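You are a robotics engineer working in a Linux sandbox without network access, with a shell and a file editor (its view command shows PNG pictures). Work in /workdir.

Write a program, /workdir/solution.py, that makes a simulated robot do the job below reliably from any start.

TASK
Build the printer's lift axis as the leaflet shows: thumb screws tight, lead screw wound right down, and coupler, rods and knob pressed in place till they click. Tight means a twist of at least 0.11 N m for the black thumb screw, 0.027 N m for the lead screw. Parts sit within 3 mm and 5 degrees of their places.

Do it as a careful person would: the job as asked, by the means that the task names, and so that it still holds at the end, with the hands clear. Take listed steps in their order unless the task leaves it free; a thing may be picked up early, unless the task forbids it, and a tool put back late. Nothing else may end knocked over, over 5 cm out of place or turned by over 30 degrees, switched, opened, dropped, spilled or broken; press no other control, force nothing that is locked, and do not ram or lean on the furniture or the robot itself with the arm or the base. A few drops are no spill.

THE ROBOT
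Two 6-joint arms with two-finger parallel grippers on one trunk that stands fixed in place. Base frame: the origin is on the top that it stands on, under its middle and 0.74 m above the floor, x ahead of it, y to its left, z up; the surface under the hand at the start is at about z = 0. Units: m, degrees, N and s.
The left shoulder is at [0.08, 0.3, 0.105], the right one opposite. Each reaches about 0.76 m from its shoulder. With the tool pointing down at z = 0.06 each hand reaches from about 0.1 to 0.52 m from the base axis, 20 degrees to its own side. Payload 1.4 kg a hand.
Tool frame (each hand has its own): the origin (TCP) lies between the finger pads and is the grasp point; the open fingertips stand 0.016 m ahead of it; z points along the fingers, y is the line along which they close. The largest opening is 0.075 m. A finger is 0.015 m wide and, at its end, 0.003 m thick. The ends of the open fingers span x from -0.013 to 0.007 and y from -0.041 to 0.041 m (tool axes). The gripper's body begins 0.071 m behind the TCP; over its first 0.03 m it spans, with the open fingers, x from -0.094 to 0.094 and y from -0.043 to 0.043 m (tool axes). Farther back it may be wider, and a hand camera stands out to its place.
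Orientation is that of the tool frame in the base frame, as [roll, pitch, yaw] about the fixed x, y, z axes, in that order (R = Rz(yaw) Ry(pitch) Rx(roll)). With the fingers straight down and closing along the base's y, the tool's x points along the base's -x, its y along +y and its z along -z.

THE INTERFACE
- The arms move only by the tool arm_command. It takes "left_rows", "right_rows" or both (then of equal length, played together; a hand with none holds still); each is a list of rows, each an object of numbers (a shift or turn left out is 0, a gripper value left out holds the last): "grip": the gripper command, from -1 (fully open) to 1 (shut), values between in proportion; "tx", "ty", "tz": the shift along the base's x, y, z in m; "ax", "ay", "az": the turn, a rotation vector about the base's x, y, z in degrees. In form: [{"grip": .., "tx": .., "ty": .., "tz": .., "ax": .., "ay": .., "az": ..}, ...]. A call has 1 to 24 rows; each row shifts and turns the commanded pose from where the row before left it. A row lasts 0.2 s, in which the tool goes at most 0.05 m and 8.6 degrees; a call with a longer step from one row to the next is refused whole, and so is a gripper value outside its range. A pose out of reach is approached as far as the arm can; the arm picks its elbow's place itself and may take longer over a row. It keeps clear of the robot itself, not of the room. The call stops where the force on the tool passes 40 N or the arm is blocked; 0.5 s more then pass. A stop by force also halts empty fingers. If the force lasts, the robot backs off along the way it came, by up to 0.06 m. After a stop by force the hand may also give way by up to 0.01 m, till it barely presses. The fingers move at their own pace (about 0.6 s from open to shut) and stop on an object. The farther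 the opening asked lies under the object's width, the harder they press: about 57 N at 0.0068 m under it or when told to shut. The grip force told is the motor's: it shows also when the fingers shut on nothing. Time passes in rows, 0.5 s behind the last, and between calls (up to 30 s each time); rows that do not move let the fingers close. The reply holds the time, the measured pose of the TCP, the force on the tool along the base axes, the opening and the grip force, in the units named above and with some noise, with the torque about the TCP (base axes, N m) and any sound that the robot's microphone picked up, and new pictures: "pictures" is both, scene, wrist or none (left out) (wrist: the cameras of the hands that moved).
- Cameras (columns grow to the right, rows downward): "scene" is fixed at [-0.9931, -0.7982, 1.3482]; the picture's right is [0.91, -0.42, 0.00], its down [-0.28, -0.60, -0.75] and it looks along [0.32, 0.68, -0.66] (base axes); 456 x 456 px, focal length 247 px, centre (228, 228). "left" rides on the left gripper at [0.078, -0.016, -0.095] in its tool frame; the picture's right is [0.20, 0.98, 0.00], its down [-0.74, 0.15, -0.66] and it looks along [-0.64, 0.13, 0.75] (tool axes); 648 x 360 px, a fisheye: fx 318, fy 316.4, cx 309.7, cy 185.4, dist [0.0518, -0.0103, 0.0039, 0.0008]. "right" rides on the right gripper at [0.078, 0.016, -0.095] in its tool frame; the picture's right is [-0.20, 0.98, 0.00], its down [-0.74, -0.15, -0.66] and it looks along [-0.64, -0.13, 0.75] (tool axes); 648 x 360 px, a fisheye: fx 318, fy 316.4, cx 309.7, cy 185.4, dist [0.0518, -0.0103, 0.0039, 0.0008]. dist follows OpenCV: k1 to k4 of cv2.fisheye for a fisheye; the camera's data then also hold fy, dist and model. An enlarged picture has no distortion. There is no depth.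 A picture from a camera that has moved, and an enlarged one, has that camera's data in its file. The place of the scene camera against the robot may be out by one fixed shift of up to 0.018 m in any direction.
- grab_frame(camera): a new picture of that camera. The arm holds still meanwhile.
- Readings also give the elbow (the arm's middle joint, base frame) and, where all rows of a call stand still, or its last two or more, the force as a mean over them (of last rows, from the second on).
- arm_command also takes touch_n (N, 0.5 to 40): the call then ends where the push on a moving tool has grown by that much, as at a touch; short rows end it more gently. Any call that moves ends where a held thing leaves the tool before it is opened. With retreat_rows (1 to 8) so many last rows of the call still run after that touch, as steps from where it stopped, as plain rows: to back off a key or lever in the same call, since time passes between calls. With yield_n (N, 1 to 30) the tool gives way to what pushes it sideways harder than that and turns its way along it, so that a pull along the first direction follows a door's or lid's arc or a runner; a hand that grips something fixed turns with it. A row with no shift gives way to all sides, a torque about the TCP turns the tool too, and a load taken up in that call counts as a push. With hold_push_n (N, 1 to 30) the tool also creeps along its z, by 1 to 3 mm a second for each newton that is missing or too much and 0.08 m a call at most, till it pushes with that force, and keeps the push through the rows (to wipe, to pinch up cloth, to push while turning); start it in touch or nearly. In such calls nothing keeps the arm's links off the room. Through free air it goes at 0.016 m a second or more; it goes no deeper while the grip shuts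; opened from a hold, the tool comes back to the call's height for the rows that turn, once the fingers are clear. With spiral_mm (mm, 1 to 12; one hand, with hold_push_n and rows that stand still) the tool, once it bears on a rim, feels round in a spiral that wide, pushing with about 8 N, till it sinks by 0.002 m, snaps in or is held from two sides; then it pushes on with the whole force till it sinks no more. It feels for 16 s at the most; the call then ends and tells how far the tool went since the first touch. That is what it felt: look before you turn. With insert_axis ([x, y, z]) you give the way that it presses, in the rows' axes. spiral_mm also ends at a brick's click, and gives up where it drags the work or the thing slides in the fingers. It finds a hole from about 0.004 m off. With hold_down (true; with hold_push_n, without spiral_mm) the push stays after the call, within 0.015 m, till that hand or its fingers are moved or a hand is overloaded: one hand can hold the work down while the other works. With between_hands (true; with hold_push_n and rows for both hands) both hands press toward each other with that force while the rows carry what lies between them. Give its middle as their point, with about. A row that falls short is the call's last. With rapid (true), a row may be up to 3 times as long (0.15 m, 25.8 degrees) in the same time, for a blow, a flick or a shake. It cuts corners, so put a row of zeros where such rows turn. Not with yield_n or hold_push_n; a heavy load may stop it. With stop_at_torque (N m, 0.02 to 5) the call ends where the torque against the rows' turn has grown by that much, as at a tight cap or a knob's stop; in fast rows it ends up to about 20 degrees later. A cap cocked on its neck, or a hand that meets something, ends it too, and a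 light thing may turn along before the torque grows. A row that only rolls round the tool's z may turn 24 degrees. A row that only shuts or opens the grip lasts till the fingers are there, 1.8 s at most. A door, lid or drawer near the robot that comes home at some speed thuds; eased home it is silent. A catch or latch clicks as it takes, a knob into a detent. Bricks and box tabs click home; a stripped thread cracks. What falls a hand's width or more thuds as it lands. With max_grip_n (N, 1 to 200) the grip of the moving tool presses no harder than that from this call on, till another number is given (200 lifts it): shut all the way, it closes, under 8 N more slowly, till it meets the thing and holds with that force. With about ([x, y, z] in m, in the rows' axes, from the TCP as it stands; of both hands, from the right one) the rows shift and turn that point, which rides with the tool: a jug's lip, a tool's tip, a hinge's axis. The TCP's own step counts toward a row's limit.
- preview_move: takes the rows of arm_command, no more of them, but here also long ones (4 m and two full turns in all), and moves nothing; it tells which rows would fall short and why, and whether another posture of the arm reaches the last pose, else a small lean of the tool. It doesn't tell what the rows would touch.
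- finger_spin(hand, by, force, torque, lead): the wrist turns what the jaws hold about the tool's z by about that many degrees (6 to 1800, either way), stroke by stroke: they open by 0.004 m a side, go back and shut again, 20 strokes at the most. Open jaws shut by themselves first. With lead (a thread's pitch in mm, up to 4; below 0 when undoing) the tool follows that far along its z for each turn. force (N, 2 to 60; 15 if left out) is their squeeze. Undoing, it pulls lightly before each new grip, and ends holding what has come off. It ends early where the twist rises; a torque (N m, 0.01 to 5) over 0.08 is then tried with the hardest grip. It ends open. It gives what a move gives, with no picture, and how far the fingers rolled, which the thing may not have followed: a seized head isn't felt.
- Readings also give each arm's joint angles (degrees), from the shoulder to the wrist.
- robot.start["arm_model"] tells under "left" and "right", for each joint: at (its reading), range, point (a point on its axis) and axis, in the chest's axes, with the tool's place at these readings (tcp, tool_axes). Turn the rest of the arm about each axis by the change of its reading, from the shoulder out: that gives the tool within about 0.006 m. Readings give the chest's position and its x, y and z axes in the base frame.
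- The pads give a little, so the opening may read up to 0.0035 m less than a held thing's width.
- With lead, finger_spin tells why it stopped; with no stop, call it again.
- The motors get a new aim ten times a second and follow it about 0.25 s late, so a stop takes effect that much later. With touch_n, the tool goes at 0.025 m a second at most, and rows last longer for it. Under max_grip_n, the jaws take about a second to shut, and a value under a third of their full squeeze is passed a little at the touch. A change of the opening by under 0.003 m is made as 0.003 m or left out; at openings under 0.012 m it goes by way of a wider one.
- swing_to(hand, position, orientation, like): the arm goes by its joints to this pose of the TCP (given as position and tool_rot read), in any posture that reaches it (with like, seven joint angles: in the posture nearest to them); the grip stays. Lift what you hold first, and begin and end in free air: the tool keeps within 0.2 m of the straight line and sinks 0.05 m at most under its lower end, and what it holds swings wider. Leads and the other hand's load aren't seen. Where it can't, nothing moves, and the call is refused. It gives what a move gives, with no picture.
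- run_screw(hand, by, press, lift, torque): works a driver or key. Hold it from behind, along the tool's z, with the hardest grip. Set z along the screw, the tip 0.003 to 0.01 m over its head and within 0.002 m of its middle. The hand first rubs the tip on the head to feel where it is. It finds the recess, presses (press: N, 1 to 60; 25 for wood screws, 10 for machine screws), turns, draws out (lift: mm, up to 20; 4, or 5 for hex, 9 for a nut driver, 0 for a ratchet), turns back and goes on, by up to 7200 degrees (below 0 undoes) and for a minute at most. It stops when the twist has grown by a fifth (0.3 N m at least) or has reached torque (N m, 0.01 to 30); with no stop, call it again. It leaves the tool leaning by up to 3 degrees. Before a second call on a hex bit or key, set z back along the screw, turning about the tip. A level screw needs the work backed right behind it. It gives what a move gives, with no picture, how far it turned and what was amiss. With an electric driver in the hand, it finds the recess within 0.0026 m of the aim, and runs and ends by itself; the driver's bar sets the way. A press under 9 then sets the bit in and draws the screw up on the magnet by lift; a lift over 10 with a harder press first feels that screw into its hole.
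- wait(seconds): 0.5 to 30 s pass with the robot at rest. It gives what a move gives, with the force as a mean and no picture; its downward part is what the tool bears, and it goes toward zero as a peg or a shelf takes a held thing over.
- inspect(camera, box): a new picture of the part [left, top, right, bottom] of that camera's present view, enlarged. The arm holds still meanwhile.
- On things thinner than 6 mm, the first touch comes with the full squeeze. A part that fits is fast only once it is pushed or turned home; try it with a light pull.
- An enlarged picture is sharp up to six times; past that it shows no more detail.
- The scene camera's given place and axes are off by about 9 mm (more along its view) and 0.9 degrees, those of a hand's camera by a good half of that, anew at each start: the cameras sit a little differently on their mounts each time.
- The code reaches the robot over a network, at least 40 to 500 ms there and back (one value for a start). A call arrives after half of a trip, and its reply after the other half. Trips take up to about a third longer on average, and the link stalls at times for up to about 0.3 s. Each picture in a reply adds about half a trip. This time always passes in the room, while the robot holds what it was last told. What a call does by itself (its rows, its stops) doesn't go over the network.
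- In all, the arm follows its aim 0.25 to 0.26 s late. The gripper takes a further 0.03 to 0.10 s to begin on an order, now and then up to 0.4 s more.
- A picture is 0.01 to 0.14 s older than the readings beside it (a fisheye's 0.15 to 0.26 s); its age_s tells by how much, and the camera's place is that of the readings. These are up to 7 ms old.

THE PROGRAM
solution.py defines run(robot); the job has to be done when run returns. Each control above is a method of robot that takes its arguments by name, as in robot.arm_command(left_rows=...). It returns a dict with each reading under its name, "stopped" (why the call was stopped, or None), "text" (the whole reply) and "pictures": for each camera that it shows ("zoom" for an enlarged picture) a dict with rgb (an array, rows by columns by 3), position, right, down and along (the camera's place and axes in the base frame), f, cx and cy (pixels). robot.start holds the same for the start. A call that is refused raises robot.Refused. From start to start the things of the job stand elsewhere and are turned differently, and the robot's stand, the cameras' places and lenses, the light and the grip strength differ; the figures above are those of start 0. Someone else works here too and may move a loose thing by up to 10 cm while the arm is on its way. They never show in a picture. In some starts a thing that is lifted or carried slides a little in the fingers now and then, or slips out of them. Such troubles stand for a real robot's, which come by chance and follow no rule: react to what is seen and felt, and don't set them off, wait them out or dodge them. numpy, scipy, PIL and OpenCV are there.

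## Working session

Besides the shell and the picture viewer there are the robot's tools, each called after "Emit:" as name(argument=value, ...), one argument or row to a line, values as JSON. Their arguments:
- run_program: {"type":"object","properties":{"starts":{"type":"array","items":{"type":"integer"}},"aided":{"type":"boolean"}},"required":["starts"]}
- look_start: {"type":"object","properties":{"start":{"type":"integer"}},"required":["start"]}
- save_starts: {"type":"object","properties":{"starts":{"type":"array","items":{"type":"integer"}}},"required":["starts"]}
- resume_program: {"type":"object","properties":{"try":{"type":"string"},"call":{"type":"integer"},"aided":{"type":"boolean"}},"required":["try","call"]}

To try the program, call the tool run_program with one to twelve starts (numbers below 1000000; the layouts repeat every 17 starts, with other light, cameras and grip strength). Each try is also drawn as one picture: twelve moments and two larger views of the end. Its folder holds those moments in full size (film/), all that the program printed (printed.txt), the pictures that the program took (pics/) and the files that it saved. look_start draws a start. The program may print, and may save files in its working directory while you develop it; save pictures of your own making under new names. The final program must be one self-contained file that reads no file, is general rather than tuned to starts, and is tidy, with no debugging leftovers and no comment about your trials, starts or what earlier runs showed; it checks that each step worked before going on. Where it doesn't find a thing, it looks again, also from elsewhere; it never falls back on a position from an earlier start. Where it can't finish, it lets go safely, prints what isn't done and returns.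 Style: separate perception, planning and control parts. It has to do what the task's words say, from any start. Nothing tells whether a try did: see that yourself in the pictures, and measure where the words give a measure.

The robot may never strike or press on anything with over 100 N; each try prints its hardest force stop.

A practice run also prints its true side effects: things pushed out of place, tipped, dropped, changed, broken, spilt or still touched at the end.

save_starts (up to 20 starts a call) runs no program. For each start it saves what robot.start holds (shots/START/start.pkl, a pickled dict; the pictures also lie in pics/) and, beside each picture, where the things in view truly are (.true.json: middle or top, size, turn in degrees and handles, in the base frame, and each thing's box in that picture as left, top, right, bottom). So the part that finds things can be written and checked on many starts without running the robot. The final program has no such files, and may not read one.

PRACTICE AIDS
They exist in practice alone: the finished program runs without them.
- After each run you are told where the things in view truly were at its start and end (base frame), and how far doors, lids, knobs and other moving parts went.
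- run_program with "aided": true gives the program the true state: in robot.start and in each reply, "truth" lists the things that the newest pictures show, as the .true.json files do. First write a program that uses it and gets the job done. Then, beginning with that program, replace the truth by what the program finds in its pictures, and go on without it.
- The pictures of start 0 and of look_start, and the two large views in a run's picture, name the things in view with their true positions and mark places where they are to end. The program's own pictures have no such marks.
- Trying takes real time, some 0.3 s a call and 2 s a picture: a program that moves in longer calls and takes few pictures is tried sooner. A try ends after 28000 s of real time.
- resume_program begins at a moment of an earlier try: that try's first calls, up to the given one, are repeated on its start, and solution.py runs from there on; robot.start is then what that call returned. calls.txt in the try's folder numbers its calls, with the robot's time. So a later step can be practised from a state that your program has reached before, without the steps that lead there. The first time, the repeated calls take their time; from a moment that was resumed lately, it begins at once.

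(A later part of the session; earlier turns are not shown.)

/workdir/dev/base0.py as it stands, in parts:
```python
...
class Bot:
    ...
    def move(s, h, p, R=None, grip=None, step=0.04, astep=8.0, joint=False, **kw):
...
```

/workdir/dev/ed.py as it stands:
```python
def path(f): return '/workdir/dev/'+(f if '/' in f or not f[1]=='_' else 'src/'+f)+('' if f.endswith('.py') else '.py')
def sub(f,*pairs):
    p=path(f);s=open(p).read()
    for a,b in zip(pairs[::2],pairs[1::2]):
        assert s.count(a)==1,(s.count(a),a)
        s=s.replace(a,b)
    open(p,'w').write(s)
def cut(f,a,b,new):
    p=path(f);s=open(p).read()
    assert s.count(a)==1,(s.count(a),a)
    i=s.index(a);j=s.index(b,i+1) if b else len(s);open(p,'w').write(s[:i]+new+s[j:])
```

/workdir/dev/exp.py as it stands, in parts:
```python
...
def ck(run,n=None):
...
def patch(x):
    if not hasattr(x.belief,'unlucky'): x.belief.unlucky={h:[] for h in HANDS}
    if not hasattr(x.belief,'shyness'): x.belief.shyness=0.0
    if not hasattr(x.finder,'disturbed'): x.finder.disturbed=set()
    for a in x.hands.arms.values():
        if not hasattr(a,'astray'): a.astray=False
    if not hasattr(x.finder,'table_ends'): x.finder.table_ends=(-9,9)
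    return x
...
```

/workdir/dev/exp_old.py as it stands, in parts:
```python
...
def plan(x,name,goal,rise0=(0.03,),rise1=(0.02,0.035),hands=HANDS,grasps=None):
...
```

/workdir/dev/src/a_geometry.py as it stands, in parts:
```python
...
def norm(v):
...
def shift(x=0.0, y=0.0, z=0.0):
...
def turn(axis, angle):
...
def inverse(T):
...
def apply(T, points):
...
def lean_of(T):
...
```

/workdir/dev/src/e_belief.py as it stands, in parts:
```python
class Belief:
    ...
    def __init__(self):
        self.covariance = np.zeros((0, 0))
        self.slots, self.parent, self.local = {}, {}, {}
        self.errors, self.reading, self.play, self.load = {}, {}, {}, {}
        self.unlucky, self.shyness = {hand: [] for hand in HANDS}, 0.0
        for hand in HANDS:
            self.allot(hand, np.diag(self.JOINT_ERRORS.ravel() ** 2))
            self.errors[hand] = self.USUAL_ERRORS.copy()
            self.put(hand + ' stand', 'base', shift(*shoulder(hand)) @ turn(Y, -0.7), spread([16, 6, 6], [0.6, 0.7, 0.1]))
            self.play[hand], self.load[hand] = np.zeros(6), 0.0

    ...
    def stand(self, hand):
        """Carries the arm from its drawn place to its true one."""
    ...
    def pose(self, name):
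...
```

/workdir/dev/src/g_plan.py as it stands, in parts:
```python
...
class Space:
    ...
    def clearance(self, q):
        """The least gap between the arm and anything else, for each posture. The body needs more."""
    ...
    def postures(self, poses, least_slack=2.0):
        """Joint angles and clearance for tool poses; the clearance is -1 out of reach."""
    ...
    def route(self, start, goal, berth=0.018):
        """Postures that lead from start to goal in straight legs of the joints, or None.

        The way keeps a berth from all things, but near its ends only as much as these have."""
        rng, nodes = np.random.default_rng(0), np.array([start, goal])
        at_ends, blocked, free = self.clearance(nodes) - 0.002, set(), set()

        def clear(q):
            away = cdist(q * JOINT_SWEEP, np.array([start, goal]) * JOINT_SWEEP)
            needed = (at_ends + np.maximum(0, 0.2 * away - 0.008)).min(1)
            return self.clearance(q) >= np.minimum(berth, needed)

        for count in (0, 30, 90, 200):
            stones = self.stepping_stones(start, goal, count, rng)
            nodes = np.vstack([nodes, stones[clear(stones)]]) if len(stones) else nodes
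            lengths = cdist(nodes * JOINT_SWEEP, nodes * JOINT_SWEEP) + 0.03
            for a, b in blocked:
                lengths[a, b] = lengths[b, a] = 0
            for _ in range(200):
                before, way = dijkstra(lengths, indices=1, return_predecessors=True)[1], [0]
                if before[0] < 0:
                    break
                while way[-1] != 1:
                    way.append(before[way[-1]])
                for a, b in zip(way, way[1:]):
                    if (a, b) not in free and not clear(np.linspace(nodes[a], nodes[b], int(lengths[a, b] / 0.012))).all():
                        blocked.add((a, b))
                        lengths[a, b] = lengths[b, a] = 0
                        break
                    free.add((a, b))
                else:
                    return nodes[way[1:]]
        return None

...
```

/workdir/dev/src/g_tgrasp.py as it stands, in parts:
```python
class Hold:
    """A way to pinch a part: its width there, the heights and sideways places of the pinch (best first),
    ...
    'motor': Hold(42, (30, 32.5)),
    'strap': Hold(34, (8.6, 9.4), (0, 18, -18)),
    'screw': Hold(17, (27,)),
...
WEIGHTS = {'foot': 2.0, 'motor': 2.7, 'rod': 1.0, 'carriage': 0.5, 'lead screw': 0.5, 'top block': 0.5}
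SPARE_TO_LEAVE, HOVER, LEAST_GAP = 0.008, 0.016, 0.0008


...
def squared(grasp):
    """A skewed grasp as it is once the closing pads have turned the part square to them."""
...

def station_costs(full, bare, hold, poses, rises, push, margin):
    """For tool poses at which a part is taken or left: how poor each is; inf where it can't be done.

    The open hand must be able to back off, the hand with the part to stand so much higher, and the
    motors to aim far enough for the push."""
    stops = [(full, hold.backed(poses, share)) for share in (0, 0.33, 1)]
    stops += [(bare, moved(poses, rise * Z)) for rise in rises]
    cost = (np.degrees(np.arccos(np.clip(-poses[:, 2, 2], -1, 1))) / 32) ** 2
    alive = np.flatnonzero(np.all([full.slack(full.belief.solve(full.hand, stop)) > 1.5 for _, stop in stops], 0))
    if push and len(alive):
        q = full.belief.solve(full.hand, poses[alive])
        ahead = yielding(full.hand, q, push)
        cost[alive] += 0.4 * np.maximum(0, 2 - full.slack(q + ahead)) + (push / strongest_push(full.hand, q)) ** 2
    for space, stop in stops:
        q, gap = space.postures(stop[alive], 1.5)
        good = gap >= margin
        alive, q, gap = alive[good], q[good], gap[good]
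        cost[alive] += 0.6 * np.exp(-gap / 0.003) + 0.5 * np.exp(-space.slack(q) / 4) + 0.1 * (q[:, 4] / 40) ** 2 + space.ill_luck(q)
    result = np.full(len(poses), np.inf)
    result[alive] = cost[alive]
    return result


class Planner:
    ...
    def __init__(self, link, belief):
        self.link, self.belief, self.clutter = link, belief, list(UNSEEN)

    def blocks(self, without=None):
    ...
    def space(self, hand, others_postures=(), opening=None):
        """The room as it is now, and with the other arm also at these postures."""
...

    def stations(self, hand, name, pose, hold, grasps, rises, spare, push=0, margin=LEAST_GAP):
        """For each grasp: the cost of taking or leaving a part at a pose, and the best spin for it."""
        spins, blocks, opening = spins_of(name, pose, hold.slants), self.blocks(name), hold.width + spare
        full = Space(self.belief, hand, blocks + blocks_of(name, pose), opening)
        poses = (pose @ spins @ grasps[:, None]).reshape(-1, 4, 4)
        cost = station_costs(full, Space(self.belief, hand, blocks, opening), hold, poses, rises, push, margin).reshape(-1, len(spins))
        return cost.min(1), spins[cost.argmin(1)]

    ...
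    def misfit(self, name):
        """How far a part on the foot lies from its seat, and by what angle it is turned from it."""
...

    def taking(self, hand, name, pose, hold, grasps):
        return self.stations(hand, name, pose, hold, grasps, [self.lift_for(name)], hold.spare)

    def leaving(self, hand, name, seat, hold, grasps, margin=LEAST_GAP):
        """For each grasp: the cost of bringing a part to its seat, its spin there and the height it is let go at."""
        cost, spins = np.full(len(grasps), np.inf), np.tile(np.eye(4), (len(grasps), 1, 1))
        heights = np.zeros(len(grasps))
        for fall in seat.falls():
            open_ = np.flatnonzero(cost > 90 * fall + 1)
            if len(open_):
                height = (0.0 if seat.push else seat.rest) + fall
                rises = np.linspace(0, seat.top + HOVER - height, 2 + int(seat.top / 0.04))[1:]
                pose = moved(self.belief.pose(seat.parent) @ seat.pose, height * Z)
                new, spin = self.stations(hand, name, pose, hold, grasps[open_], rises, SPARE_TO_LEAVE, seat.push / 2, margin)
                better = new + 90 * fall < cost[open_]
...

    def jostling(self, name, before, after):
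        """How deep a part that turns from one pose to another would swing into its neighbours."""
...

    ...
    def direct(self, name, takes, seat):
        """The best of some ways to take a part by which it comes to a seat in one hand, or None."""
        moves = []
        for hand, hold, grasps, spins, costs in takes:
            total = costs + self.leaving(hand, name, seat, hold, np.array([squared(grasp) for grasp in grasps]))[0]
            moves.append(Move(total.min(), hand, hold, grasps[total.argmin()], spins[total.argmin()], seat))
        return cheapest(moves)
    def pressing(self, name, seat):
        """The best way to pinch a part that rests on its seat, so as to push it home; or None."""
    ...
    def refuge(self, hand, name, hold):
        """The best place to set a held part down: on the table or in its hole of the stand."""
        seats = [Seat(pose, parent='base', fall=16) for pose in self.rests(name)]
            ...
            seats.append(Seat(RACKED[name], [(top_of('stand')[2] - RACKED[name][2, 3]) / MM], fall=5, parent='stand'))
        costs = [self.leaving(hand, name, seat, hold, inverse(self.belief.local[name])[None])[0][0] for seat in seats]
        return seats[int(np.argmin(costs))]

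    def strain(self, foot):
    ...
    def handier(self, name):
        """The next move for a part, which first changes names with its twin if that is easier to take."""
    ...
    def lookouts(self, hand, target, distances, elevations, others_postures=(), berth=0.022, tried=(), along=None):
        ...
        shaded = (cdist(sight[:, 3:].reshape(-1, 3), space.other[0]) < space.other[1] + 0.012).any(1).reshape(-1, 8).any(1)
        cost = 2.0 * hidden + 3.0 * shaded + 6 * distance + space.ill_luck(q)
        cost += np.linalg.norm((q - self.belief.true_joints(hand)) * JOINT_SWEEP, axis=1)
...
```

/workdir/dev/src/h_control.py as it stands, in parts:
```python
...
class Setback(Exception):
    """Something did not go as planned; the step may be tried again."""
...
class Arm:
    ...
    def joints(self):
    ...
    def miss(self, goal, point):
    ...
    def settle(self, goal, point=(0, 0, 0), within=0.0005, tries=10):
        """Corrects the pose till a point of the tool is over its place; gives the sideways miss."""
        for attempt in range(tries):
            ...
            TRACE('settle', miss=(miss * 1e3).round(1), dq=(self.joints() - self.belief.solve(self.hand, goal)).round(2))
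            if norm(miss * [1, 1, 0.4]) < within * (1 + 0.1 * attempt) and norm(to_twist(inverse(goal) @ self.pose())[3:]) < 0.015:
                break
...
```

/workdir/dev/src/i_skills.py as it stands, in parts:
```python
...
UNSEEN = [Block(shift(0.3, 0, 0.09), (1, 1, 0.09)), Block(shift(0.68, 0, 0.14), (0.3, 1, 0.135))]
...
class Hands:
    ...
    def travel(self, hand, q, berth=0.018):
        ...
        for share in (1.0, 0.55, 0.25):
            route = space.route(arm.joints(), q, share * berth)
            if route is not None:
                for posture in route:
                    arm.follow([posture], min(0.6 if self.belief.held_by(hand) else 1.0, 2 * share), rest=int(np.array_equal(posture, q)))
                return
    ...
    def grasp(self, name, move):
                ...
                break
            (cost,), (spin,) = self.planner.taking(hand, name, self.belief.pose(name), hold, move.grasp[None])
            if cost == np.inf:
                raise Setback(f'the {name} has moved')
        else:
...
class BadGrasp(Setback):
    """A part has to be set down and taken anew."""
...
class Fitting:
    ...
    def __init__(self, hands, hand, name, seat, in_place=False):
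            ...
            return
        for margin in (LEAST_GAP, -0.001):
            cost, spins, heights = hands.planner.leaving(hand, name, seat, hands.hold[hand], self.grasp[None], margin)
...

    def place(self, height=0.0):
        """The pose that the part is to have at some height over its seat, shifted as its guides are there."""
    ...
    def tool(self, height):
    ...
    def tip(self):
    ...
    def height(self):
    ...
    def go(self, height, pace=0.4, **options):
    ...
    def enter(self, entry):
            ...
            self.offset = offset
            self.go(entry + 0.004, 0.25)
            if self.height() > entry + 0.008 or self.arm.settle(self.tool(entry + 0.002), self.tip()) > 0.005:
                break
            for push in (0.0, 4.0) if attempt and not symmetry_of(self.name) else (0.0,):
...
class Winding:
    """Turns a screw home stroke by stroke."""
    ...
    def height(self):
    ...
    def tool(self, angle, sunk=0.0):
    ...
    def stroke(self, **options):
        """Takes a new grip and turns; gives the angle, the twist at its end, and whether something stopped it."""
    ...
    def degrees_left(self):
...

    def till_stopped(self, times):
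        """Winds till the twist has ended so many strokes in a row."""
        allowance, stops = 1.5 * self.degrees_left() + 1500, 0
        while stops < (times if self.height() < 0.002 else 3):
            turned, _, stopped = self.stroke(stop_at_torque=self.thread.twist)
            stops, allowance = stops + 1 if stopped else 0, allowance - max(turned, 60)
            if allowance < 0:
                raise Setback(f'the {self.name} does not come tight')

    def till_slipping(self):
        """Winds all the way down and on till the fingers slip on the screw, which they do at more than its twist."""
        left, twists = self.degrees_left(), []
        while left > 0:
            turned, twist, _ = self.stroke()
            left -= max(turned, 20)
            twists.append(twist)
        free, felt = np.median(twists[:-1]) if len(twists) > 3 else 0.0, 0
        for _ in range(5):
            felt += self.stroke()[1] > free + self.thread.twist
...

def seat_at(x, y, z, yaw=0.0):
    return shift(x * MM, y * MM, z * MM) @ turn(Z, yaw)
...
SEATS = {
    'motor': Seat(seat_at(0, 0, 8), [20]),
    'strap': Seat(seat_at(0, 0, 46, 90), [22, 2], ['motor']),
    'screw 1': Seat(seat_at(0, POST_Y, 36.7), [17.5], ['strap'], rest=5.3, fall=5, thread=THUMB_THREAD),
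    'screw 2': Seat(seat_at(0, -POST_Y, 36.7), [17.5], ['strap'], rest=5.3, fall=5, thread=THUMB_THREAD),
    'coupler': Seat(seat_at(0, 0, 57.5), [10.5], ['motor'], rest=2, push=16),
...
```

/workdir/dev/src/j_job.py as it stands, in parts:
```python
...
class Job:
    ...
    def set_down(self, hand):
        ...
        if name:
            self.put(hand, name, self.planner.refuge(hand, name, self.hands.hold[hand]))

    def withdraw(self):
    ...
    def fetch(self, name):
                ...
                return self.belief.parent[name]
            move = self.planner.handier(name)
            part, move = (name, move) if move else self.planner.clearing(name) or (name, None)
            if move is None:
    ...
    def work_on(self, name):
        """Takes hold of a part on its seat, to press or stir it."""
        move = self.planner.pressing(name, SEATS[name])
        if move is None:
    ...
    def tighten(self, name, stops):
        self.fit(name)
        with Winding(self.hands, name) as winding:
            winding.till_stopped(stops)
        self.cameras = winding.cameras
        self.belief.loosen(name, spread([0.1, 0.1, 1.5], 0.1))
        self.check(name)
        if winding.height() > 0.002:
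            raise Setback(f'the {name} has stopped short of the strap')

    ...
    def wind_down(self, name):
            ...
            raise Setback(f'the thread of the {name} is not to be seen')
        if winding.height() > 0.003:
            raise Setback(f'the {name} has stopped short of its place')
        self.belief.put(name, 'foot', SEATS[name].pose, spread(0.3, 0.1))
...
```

```bash
cd /workdir/dev; cat > e1.py <<'E'
from ed import *
sub('g_tgrasp',"SPARE_TO_LEAVE, HOVER, LEAST_GAP = 0.008, 0.016, 0.0008\n",
"""SPARE_TO_LEAVE, HOVER = 0.008, 0.016
# The least gap to other things and the least degrees to a joint's limit: as a rule, and where nothing else serves.
MARGINS = ((0.0008, 1.5), (-0.001, 0.0), (-0.002, -1.5))
""",
"rises, push, margin):","rises, push, least_gap, least_slack):",
"stop)) > 1.5 for","stop)) > least_slack for",
"space.postures(stop[alive], 1.5)\n        good = gap >= margin","space.postures(stop[alive], least_slack)\n        good = gap >= least_gap",
"rises, spare, push=0, margin=LEAST_GAP):","rises, spare, push=0):",
"hold, poses, rises, push, margin).reshape(-1, len(spins))\n","hold, poses, rises, push, *self.margins)\n        cost = cost.reshape(-1, len(spins))\n",
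"grasps, margin=LEAST_GAP):","grasps):",
"seat.push / 2, margin)","seat.push / 2)",
"        self.link, self.belief, self.clutter = link, belief, list(UNSEEN)\n",
'''        self.link, self.belief, self.clutter, self.margins = link, belief, list(UNSEEN), MARGINS[0]

    def boldly(self, plan, *arguments):
        """Makes a plan with ever smaller margins till there is one; None if there is none."""
        try:
            for self.margins in MARGINS:
                result = plan(*arguments)
                if result is not None:
                    break
            return result
        finally:
            self.margins = MARGINS[0]
''',
"Hold(34, (8.6, 9.4), (0, 18, -18))","Hold(34, (8.6, 9.4, 10.4), (0, 18, -18))",
"    def jostling(",'''    def delivery(self, hand, name, seat, hold):
        """For a held part: the cost of bringing it to a seat, its spin there and the height it is let go at; or None."""
        (cost,), (spin,), (height,) = self.leaving(hand, name, seat, hold, inverse(self.belief.local[name])[None])
        return (cost, spin, height) if cost < np.inf else None

    def respin(self, name, move):
        """The spin under which a move's grasp takes a part as it lies now, or None."""
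        (cost,), (spin,) = self.taking(move.hand, name, self.belief.pose(name), move.hold, move.grasp[None])
        return spin if cost < np.inf else None

    def jostling(''',
"""            total = costs + self.leaving(hand, name, seat, hold, np.array([squared(grasp) for grasp in grasps]))[0]
""","""            held = np.array([squared(grasp) for grasp in grasps])
            total = costs + self.leaving(hand, name, seat, hold, held)[0]
            best = np.flatnonzero(total < total.min() + 1.2)
            for slide in SLIDES if seat.parent == 'foot' and len(best) > 1 else ():
                total[best] += 0.6 * np.isinf(self.leaving(hand, name, seat, hold, held[best] @ slide)[0])
""",
"in one hand, or None.\"\"\"","in one hand, also if it slides a little; or None.\"\"\"",
"SPARE_TO_LEAVE, HOVER =","SLIDES = [shift(*PINCH - 0.003 * Z) @ turn(Y, angle) @ shift(*-PINCH) for angle in (5, -5)]\nSPARE_TO_LEAVE, HOVER =",
"on the table or in its hole of the stand.\"\"\"","on the table or in its hole of the stand; or None.\"\"\"",
"""        costs = [self.leaving(hand, name, seat, hold, inverse(self.belief.local[name])[None])[0][0] for seat in seats]
        return seats[int(np.argmin(costs))]
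""","""        ways = [(self.delivery(hand, name, seat, hold), seat) for seat in seats]
        return min(((way[0], seat) for way, seat in ways if way), key=lambda option: option[0], default=(0, None))[1]
""",
"cost = 2.0 * hidden + 3.0 * shaded + 6 * distance","cost = 2.0 * hidden + 3.0 * shaded + 2.5 * (SIDE[hand] * q[:, 0] < -100) + 6 * distance")
cut('i_skills',"        for margin in (LEAST_GAP, -0.001):","    def place(",
"""        way = hands.planner.boldly(hands.planner.delivery, hand, name, seat, hands.hold[hand])
        if way is None:
            raise BadGrasp(f'the {name} cannot reach its place in this grasp')
        self.goal, self.lowest = seat.pose @ way[1], way[2]

""")
sub('i_skills',"""            (cost,), (spin,) = self.planner.taking(hand, name, self.belief.pose(name), hold, move.grasp[None])
            if cost == np.inf:
""","""            spin = self.planner.boldly(self.planner.respin, name, move)
            if spin is None:
""",
"""            route = space.route(arm.joints(), q, share * berth)
            if route is not None:
""","""            route = space.route(arm.joints(), q, share * berth)
            if route is not None:
                self.belief.trodden[hand] = [*self.belief.trodden[hand][-20:], arm.joints(), *route]
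""",
"""            self.go(entry + 0.004, 0.25)
            if self.height() > entry + 0.008 or self.arm.settle(self.tool(entry + 0.002), self.tip()) > 0.005:
""","""            self.go(entry + 0.004, 0.25)
            if self.arm.settle(self.tool(entry + 0.002), self.tip()) > 0.005:
""")
cut('i_skills',"    def till_stopped(self, times):","def seat_at(",
'''    def till_stopped(self, times):
        """Winds till the twist has ended so many strokes in a row early, the last one at once if it is to be tight."""
        allowance, stops, arc = 1.5 * self.degrees_left() + 2000, 0, np.ptp(self.angles)
        while allowance > 0:
            turned, _, stopped = self.stroke(stop_at_torque=self.thread.twist)
            stops, allowance = stops + 1 if stopped and turned < 0.85 * arc else 0, allowance - max(turned, 60)
            if stops >= times + 3 or stops >= times and self.height() < 0.002 and (times == 1 or turned < 15):
                return
        raise Setback(f'the {self.name} does not come tight')

    def till_slipping(self):
        """Winds all the way down and on, with the fingers slipping on the screw, which they do at more than its twist."""
        left = self.degrees_left() + 420
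        while left > 0:
            left -= max(self.stroke()[0], 20)


''')
sub('h_control',"gives the sideways miss.\"\"\"","gives the sideways miss, inf if the tool is held up.\"\"\"",
"            if norm(miss * [1, 1, 0.4])","            if attempt > 1 and miss[2] > 0.005:\n                return np.inf\n            if norm(miss * [1, 1, 0.4])")
sub('e_belief',"        self.unlucky, self.shyness = {hand: [] for hand in HANDS}, 0.0","        self.unlucky, self.trodden, self.shyness = {hand: [] for hand in HANDS}, {hand: [] for hand in HANDS}, 0.0")
sub('g_plan',"""        The way keeps a berth from all things, but near its ends only as much as these have.\"\"\"""",
"""        The way keeps a berth from all things, but near its ends only as much as these have. Where none
        is soon found, the legs that the arm has lately come by count as short.\"\"\"""",
"""            nodes = np.vstack([nodes, stones[clear(stones)]]) if len(stones) else nodes
            lengths = cdist(nodes * JOINT_SWEEP, nodes * JOINT_SWEEP) + 0.03
""","""            nodes = np.vstack([nodes, stones[clear(stones)]]) if len(stones) else nodes
            if count == 90:
                trodden = len(nodes) + np.arange(len(self.belief.trodden[self.hand]))
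                nodes = np.vstack([nodes, *self.belief.trodden[self.hand]])
            apart = cdist(nodes * JOINT_SWEEP, nodes * JOINT_SWEEP) + 0.03
            lengths = apart.copy()
            for a, b in zip(trodden, trodden[1:]):
                lengths[a, b] = lengths[b, a] = 0.1 * apart[a, b]
""",
"int(lengths[a, b] / 0.012)","int(apart[a, b] / 0.012)",
"at_ends, blocked, free = self.clearance(nodes) - 0.002, set(), set()","at_ends, blocked, free, trodden = self.clearance(nodes) - 0.002, set(), set(), ()")
sub('j_job',"""            self.put(hand, name, self.planner.refuge(hand, name, self.hands.hold[hand]))
""","""            seat = self.planner.boldly(self.planner.refuge, hand, name, self.hands.hold[hand])
            if seat is None:
                raise Setback(f'there is no place to set the {name} down')
            self.put(hand, name, seat)
""",
"move = self.planner.handier(name)\n","move = self.planner.boldly(self.planner.handier, name)\n",
"move = self.planner.pressing(name, SEATS[name])","move = self.planner.boldly(self.planner.pressing, name, SEATS[name])",
"        if winding.height() > 0.002:\n","        if winding.height() > 0.003:\n",
"""        self.fit(name)
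        with Winding(self.hands, name) as winding:
            winding.till_slipping()
""","""        self.fit(name)
        allowed = 0.003 if self.planner.misfit(name)[0][2] < 0.003 else 0.0012
        with Winding(self.hands, name) as winding:
            winding.till_slipping()
""",
"""        if winding.height() > 0.003:
            raise Setback(f'the {name} has stopped short of its place')""","""        if winding.height() > allowed:
            raise Setback(f'the {name} has stopped short of its place')""")
sub('./exp',"    for a in x.hands.arms.values():","    if not hasattr(x.belief,'trodden'): x.belief.trodden={h:[] for h in HANDS}\n    x.planner.margins=MARGINS[0]\n    for a in x.hands.arms.values():")
E
python3 e1.py; grep -n "twist" src/i_skills.py; cat > t1.py <<'E'
from why import *
x=ck('046_start0','0207');b=x.belief;P=x.planner
t=time.time();m=P.boldly(P.handier,'strap');print(m.hand,m.cost,apply(m.grasp,PINCH),180-lean_of(m.grasp),m.seat is SEATS['strap'],time.time()-t)
x=ck('046_start12','0703');b=x.belief;P=x.planner
t=time.time();m=P.boldly(P.handier,'rod 1');print(m.hand,m.cost,apply(m.grasp,PINCH),180-lean_of(m.grasp),time.time()-t)
E
python3 t1.py
```

```text
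395:        """Takes a new grip and turns; gives the angle, the twist at its end, and whether something stopped it."""
407:        turned, twist = start - self.angle(), self.link.readings[self.hand + '_moment'][2]
409:        TRACE('stroke', name=self.name, height=self.height() * 1e3, turned=turned, twist=twist, F=self.link.force(self.hand), miss=(self.arm.miss(self.tool(self.angle()), PINCH) * 1e3).round(1))
412:        return turned, twist, reply['stopped']
418:        """Winds till the twist has ended so many strokes in a row early, the last one at once if it is to be tight."""
421:            turned, _, stopped = self.stroke(stop_at_torque=self.thread.twist)
428:        """Winds all the way down and on, with the fingers slipping on the screw, which they do at more than its twist."""
438:THUMB_THREAD = Thread(0.8, Hold(17, (28, 29.5), spare=9), squeeze=45, twist=0.15, follow=6)
439:LEAD_THREAD = Thread(8, Hold(8, (128, 120, 112, 104), spare=14, way_out=SIDEWAYS), squeeze=30, twist=0.04)
right 2.63474903308997 [0.     0.     0.0104] 19.99999999999997 True 0.09376645088195801
right 1.325282404091071 [0.    0.    0.108] 9.999999999999972 0.22640585899353027
```

```bash
cd /workdir; ls; ls dev dev/src; wc -l dev/src/*; cat dev/harness.py; cat dev/lib.py; cat dev/exp.py
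```

```text
dev
pics
runs
shots
solution.py
start0
dev:
__pycache__
base0.py
bore.py
dimfit.py
dims2.py
e1.py
ed.py
errfit.py
errfit2.py
exp.py
exp_old.py
fingfit.py
fits
footfit.py
footposes.pkl
fv.py
handview.py
harness.py
hl.py
ident.py
ident2.py
kin.py
lay.py
lg
lib.py
log.txt
ml.py
mon.sh
mont.py
plancheck.py
reach.py
refit.py
src
stats.py
sv.py
svposes.py
t.py
t1.py
t2.py
why.py

dev/src:
a_geometry.py
b_shapes.py
b_tparts.py
c_robot.py
d_edges.py
e_belief.py
f_eyes.py
f_map.py
g_plan.py
g_tgrasp.py
h_control.py
i_skills.py
j_find.py
j_job.py
   137 dev/src/a_geometry.py
   118 dev/src/b_shapes.py
   161 dev/src/b_tparts.py
   172 dev/src/c_robot.py
   266 dev/src/d_edges.py
   176 dev/src/e_belief.py
   362 dev/src/f_eyes.py
   149 dev/src/f_map.py
   203 dev/src/g_plan.py
   414 dev/src/g_tgrasp.py
   207 dev/src/h_control.py
   456 dev/src/i_skills.py
   264 dev/src/j_find.py
   237 dev/src/j_job.py
  3322 total
import sys; sys.path.insert(0,'/workdir/dev')
from exp import *
@guarded
def run(robot):
    if start_number() in (11,12): slippery(start_number())
    x=setup(robot);x.run();TRACE.say('END',note(x))
import glob as _g, os as _o, pickle, time, json, sys, resource, traceback
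for _f in sorted(_g.glob('/workdir/dev/src/*.py')):
    exec(compile(open(_f).read(), _f, 'exec'))
np.set_printoptions(precision=4, suppress=True, linewidth=200)
from mont import mont
def load(n): return pickle.load(open(_g.glob('/workdir/runs/%s*/log.pkl'%n)[0],'rb'))
def cam_pose(p): return frame(Rotation.from_matrix(np.array([p['right'],p['down'],p['along']]).T).as_matrix(),p['position'])
def tool_pose(s,h): return frame(Rotation.from_euler('xyz',s[h+'_tool_rot'],degrees=True).as_matrix(),s[h+'_position'])
def tint0(rgb):
    t=tones_of(cv2.blur(rgb,(5,5)))[::4,::4].reshape(-1,3)
    m=(t[:,0]>0.05)&(t[:,0]<0.45)&(t[:,1]<-0.25)&(t[:,1]>-0.8)&(t[:,2]>3.8)
    return np.median(t[m,:2],0) if m.sum()>50 else np.array([0.22,-0.45])
def draw(img,view,outline,T,col=(0,255,0),k=1):
    for p in view.project(apply(T,outline.points)):
        if np.abs(p).max()<5000: cv2.circle(img,(int(round(((p[0]+.5)*k-.5)*8)),int(round(((p[1]+.5)*k-.5)*8))),8,col,-1,cv2.LINE_AA,3)
    return img
def show(ims,cols,size=None,flip=True,name='/tmp/a.png'):
    cv2.imwrite(name,mont([np.ascontiguousarray(i[::-1,::-1,::-1] if flip else i[...,::-1]) for i in ims],cols,size))
class Tracer:
    """dev only: text log + pickled fits"""
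    def __init__(s): s.f=None; s.n=0; s.link=None; s.calls=0; s.keep=True; s.quiet=(); s.seen=[]; s.note=lambda j:''
    def open(s): s.f=open('log.txt','w'); _o.makedirs('fits',exist_ok=True)
    def say(s,*a):
        if s.f: print('[%d %.0f]'%(s.calls,s.link.clock() if s.link else 0),*a,file=s.f,flush=True)
    def __call__(s,what,**k):
        if not s.f or what in s.quiet: return
        if what=='call':
            s.calls+=1;r=k['reply']
            s.last=r
            if 'truth' in r:
                s.truth=r['truth']
                if s.truth: s.seen.append(s.truth)
            extra=[l for l in r.get('text','').splitlines() if not l.startswith(('clock','left_','right_','chest','left joints','right joints','stops so far','stopped in')) and k['control'] not in('inspect','grab_frame')]
            if extra or r.get('stopped'): s.say('  reply',k['control'],{a:b for a,b in k['arguments'].items() if 'rows' not in a},r.get('stopped'),extra)
        elif what=='settle':
            s.settles=getattr(s,'settles',[])+[k]
        elif what=='settled':
            if len(s.settles)>=5 and norm(s.settles[-1]['miss'])>1.0: s.say('SETTLE',[u['miss'].tolist() for u in s.settles],'dq',s.settles[-1]['dq'],'q',k['q'].round(),'F',k['F'])
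            s.settles=[]
        elif what=='step':
            j=k['job'];s.link=j.link;s.say('STEP',k['title'],'cpu %.0f rss %d'%(time.process_time(),resource.getrusage(0).ru_maxrss/1e3),s.note(j))
            r=j.link.robot;j.link.robot=None;pickle.dump((j,s.calls),open('%04d.ck'%s.calls,'wb'));j.link.robot=r
        elif what=='mishap':
            e=k['error'];s.say('MISHAP',type(e).__name__,e,[f.name for f in traceback.extract_tb(e.__traceback__)][1:] if isinstance(e,Setback) else traceback.format_exc())
        elif what=='survey': pickle.dump(dict(shots=k['shots'],b=s.link.belief.__dict__,truth=s.seen),open('log.pkl','wb'))
        elif what=='fit':
            f=k['fit'];d=to_twist(inverse(k['guess'])@f.pose)*[1e3,1e3,1e3,57.3,57.3,57.3]
            s.say('fit#%d'%s.n,k['hand'],k['name'],'sup %.2f n %d surprise %.1f'%(f.support,f.samples,k['surprise']),'' if k['good'] else 'BAD',d.round(1))
            if s.keep:
                v=k['view'];px=lambda T:v.project(apply(T,k['outline_at'](T).points))
                cv2.imwrite('fits/%d.jpg'%s.n,v.rgb[...,::-1],[cv2.IMWRITE_JPEG_QUALITY,97])
                pickle.dump(dict(name=k['name'],hand=k['hand'],guess=k['guess'],prior=k['prior'],pose=f.pose,info=f.information,sup=f.support,px=px(f.pose),px0=px(k['guess']),lens=(v.focal,v.centre,v.dist,v.table_tint),
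                    around=[(n,inverse(s.link.belief.pose(camera_of(k['hand'])))@s.link.belief.pose(n)) for n in list(s.link.belief.local)+list(HANDS)],open={h:s.link.opening(h) for h in HANDS},cam=s.link.belief.pose(camera_of(k['hand'])),q=s.link.belief.reading[k['hand']],play=s.link.belief.play[k['hand']]),open('fits/%d.pkl'%s.n,'wb'))
            s.n+=1
        else: s.say(what,*['%s=%s'%(a,np.round(b,4) if isinstance(b,(np.ndarray,float)) else b) for a,b in k.items()])
TRACE=Tracer()
def rundir(n): return sorted(_g.glob('/workdir/runs/%s*'%n))[0]
def getfit(run,i):
    d=rundir(run);f=pickle.load(open(f'{d}/fits/{i}.pkl','rb'));rgb=cv2.imread(f'{d}/fits/{i}.jpg')[...,::-1];fo,c,dist,tint=f['lens']
    f['view']=View(dict(rgb=rgb,f=fo[0],fy=fo[1],cx=c[0]+.5,cy=c[1]+.5,dist=dist,model='fisheye' if dist is not None else ''),tint);return f
def fit_around(f):
    others=[(shape_of(n),T) for n,T in f['around'] if n!=f['name'] and kind_of(n) in SHAPES and norm(T[:3,3]-f['pose'][:3,3])<0.2]
    return others,[(finger_bodies(f['open'][n]),T) for n,T in f['around'] if n in HANDS]
TRUE={'axis foot':'foot','lift motor':'motor','motor strap':'strap','black thumb screw':'screw','shaft coupler':'coupler','guide rod':'rod','stop sleeve':'sleeve','lift carriage':'carriage','brass bushing':'bushing','lead screw':'lead screw','top block':'top block','jog knob':'knob'}
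"""dev helpers for aided experiments"""
from lib import *
class X_: pass
def setup(robot):
    TRACE.open();x=Job(robot);TRACE.link=x.link;TRACE.truth=robot.start.get('truth',[]);TRACE.seen.append(TRACE.truth);TRACE.note=note
    return x
def layout_truth(s):
    import glob;u=[]
    for f in sorted(glob.glob('/workdir/shots/%d/pics/*.true.json'%(s%17))):
        d=json.load(open(f));d=d if isinstance(d,list) else d.get('things',d)
        u+=[t for t in d if not any(t['name']==v['name'] and norm(np.subtract(t['centre'],v['centre']))<0.005 for v in u)]
    return u
def all_truth():
    u=[]
    for d in TRACE.seen[::-1]:
        for k in set(t['name'] for t in d):
            have=[v for v in u if v['name']==k];most=2 if k in('black thumb screw','guide rod','stop sleeve','brass bushing','leaflet') else 1
            for t in d:
                if t['name']==k and sum(v['name']==k for v in u)<most and not any(norm(np.subtract(t['centre'],v['centre']))<0.02 for v in have): u.append(t)
    return u
def true_pose(t):
    k=TRUE[t['name']];T=on_table(*t['centre'][:2],t['yaw']+90*(k=='strap'),t['centre'][2])@turn(Y,t['tilt'])
    return T@shift(*-middle_of(k))
def from_truth(x,truth):
    b=x.belief;x.planner.clutter=[]
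    for t in truth:
        if t['name'] in TRUE:
            k=TRUE[t['name']];n=k
            if k in('screw','rod','sleeve','bushing'): n=k+(' 2' if k+' 1' in b.local else ' 1')
            if k=='foot' and k in b.local: continue
            T=true_pose(t)
            if t['tilt']==0 and k not in('rod','lead screw','screw'): T[2,3]=0
            b.put(n,'base',T,resting_doubts(n,T)[0]*6)
        elif t['name']=='leaflet': x.planner.clutter.append(Block(on_table(*t['centre'][:2],t['yaw'],t['centre'][2]),np.array(t['size'])/2))
        else: x.planner.clutter.append(Block(on_table(*t['centre'][:2],t['yaw'],t['centre'][2]),np.array(t['size'])/2))
    if not any(t['name']=='leaflet' for t in truth): x.planner.clutter.append(Block(shift(0.6,0.3,0.13),(0.1,0.45,0.135)))
    L=b.pose('lead screw');b.put('stand','base',on_table(L[0,3],L[1,3],90),spread([2,2,0.2],[0.1,0.1,0.5]))
def lift(x):
    for h in HANDS:
        a=x.arms[h];p=a.pose()[:3,3]
        a.glide(shift(p[0],p[1],0.14)@turn(Y,-3)@frame(a.pose()[:3,:3]),rest=0);a.glide(shift(p[0]-0.01,p[1],0.23)@turn(Y,-20)@frame(a.pose()[:3,:3]),pace=1,rest=0)
        a.glide(shift(min(p[0],0.26),p[1],0.23)@frame(a.pose()[:3,:3]),pace=1,rest=0)
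def calibrate(x,h,n=7):
    b=x.belief;x.eyes.measure_fingers(h)
    F=b.pose('foot')[:3,3]+[0,0,0.02];sp=x.planner.space(h)
    P=viewing_poses(b.local[camera_of(h)],F,[0.2,0.26,0.32],[40,50,60,70,80],np.arange(0,360,10),[14],[-25,0,25]);q,g=sp.postures(P,6)
    ok=(g>=0.0299)&(P[:,2,3]>0.115)&(P[:,0,3]<0.33);q=q[ok];P=P[ok];w=np.array([1,1,1,1,1,0.6])
    first=np.argmax(P[:,2,3]-0.001*np.linalg.norm(q-x.arms[h].joints(),axis=1));ch=[first]
    while len(ch)<n: ch.append(np.argmax(cdist(q*w,q[ch]*w).min(1)))
    order=[ch.pop(0)]
    while ch: order.append(ch.pop(int(np.argmin(cdist(q[[order[-1]]],q[ch])[0]))))
    for k,i in enumerate(order):
        x.hands.travel(h,q[i],0.028)
        if k==0:
            v=x.eyes.wide(h);T=b.relative(camera_of(h),'foot')[0]
            m=(likeness('teal',v.tones(cv2.blur(v.smooth,(3,3))))>0.5).astype(np.uint8);_,lab,stt,cen=cv2.connectedComponentsWithStats(m)
            c0=v.project(apply(T,[0,0,0.02]));j=1+np.argmax(stt[1:,4]/(100+np.linalg.norm(cen[1:]-c0,axis=1)))
            G=frame(Rotation.from_rotvec(np.cross(v.rays(c0),v.rays(cen[j]))).as_matrix())@T
            b.constrain(camera_of(h),'foot',G,np.linalg.inv(spread(6,10)))
        x.eyes.measure(h,'foot')
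    report(x,h)
def report(x,h):
    b=x.belief;TRACE.say(h,'errors',b.errors[h].round(2).tolist(),'mount',b.local[camera_of(h)][:3,3].round(4),'sd',np.sqrt(np.diag(b.relative('base',h)[2])).round(4))
def truth_of(x,name):
    p=apply(x.belief.pose(name),middle_of(name));c=[t for t in TRACE.truth if TRUE.get(t['name'])==kind_of(name)]
    if not c: return None
    t=min(c,key=lambda t:norm(t['centre']-p));return (t['centre'],t['yaw'],t['tilt'],'est',p.round(4).tolist(),round(yaw_of(x.belief.pose(name)),1),round(lean_of(x.belief.pose(name)),1))
def snap(x,h,name,tag):
    b=x.belief;T=b.relative(camera_of(h),name)[0];c=corners_of(shape_of(name));v=x.eyes.close(h,apply(T,c+0.012*np.sign(c-middle_of(name))))
    if v is not None: cv2.imwrite(tag+'.jpg',v.rgb[::-1,::-1,::-1])

def save(x,name):
    r=x.link.robot;x.link.robot=None;pickle.dump((x,TRACE.calls),open(name+'.ck','wb'));x.link.robot=r;TRACE.say('CHECKPOINT',name,TRACE.calls)
def restore(robot,run,name):
    TRACE.open();x,TRACE.calls=pickle.load(open(rundir(run)+'/'+name+'.ck','rb'));x.link.robot=robot;TRACE.note=note;TRACE.link=x.link;TRACE.truth=robot.start.get('truth',[])
    return patch(x)
def guarded(f):
    import traceback
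    def run(robot):
        try: f(robot)
        except Exception: TRACE.say('CRASH',traceback.format_exc());print(traceback.format_exc()[-300:])
    return run
def steps(x,names):
    for n in names:
        for k in range(3):
            try:
                if n not in x.belief.local: raise Missing(n)
                h=x.belief.parent[n] if x.belief.parent[n] in HANDS else x.job.fetch(n);break
            except Missing as e: TRACE.say('MISSING',e);x.job.finder.search(n)
            except Setback as e: TRACE.say('SETBACK',e)
        else: raise Setback('gave up')
        save(x,'held '+n)
        x.job.put(h,n,SEATS[n]);TRACE.say('truth',n,truth_of(x,n),truth_of(x,'foot'))
        save(x,n)
def note(j):
    """true misfits of the parts on the foot (newest truth)"""
    tr=all_truth();F=[t for t in tr if t['name']=='axis foot'];out=[]
    if not F or 'foot' not in j.belief.local: return ''
    F=F[0];T=on_table(*F['centre'][:2],F['yaw'])
    if abs(wrap(yaw_of(j.belief.pose('foot'))-F['yaw']))>90: T=T@turn(Z,180)
    for n in [n for n in SEATS if j.belief.parent.get(n)=='foot'][-2:]:
        p=apply(T@SEATS[n].pose,middle_of(n));c=[t for t in tr if TRUE.get(t['name'])==kind_of(n)]
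        if c: t=min(c,key=lambda t:norm(t['centre']-p));out.append('%s %s/%d'%(n,((t['centre']-p)*1e3).round().astype(int).tolist(),t['tilt']))
    if len(j.steps)>1 and j.steps[0][0].startswith('turn the foot'): compare(j)
    return 'foot %s %d | '%(F['centre'][:2],F['yaw'])+' | '.join(out)
def compare(x):
    b=x.belief;tr=all_truth();out=[]
    for n in b.parts():
        p=apply(b.pose(n),middle_of(n));c=[t for t in tr if TRUE.get(t['name'])==kind_of(n)]
        if c: t=min(c,key=lambda t:norm(t['centre']-p));out.append('%s %s %d/%d'%(n,((p-t['centre'])*1e3).round().astype(int).tolist(),lean_of(b.pose(n)),t['tilt']))
    TRACE.say('COMPARE',' | '.join(out),'ABSENT',[n for n in SEATS if n not in b.local])
def ck(run,n=None):
    f=rundir(run)+'/%s.ck'%n if n else sorted(__import__('glob').glob(rundir(run)+'/*.ck'))[-1]
    x,_=pickle.load(open(f,'rb'));return patch(x)
def patch(x):
    if not hasattr(x.belief,'unlucky'): x.belief.unlucky={h:[] for h in HANDS}
    if not hasattr(x.belief,'shyness'): x.belief.shyness=0.0
    if not hasattr(x.finder,'disturbed'): x.finder.disturbed=set()
    if not hasattr(x.belief,'trodden'): x.belief.trodden={h:[] for h in HANDS}
    x.planner.margins=MARGINS[0]
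    for a in x.hands.arms.values():
        if not hasattr(a,'astray'): a.astray=False
    if not hasattr(x.finder,'table_ends'): x.finder.table_ends=(-9,9)
    return x
def start_number(): return int(__import__('os').getcwd().split('start')[-1].split('_')[0])
def slippery(seed,share=1.0):
    """dev: make the belief wrong as if the part had slid"""
    rng=np.random.default_rng(seed);take=Hands.take
    def bad(self,name,move):
        take(self,name,move)
        if name=='foot' or rng.uniform()>share: return
        b=self.belief;down=rng.uniform(2,12 if is_long(name) else 5.5)*MM;side=rng.uniform(-3,3)*MM;ang=rng.uniform(1,6)*rng.choice([-1,1])
        old=b.local[name];b.local[name]=shift(*PINCH)@shift(side,0,0)@turn(Y,ang)@shift(*-PINCH)@old@shift(z=down)
        TRACE.say('FAKE SLIDE',name,'to find',(to_twist(inverse(b.local[name])@old)*[1e3,1e3,1e3,57.3,57.3,57.3]).round(1))
    Hands.take=bad
```

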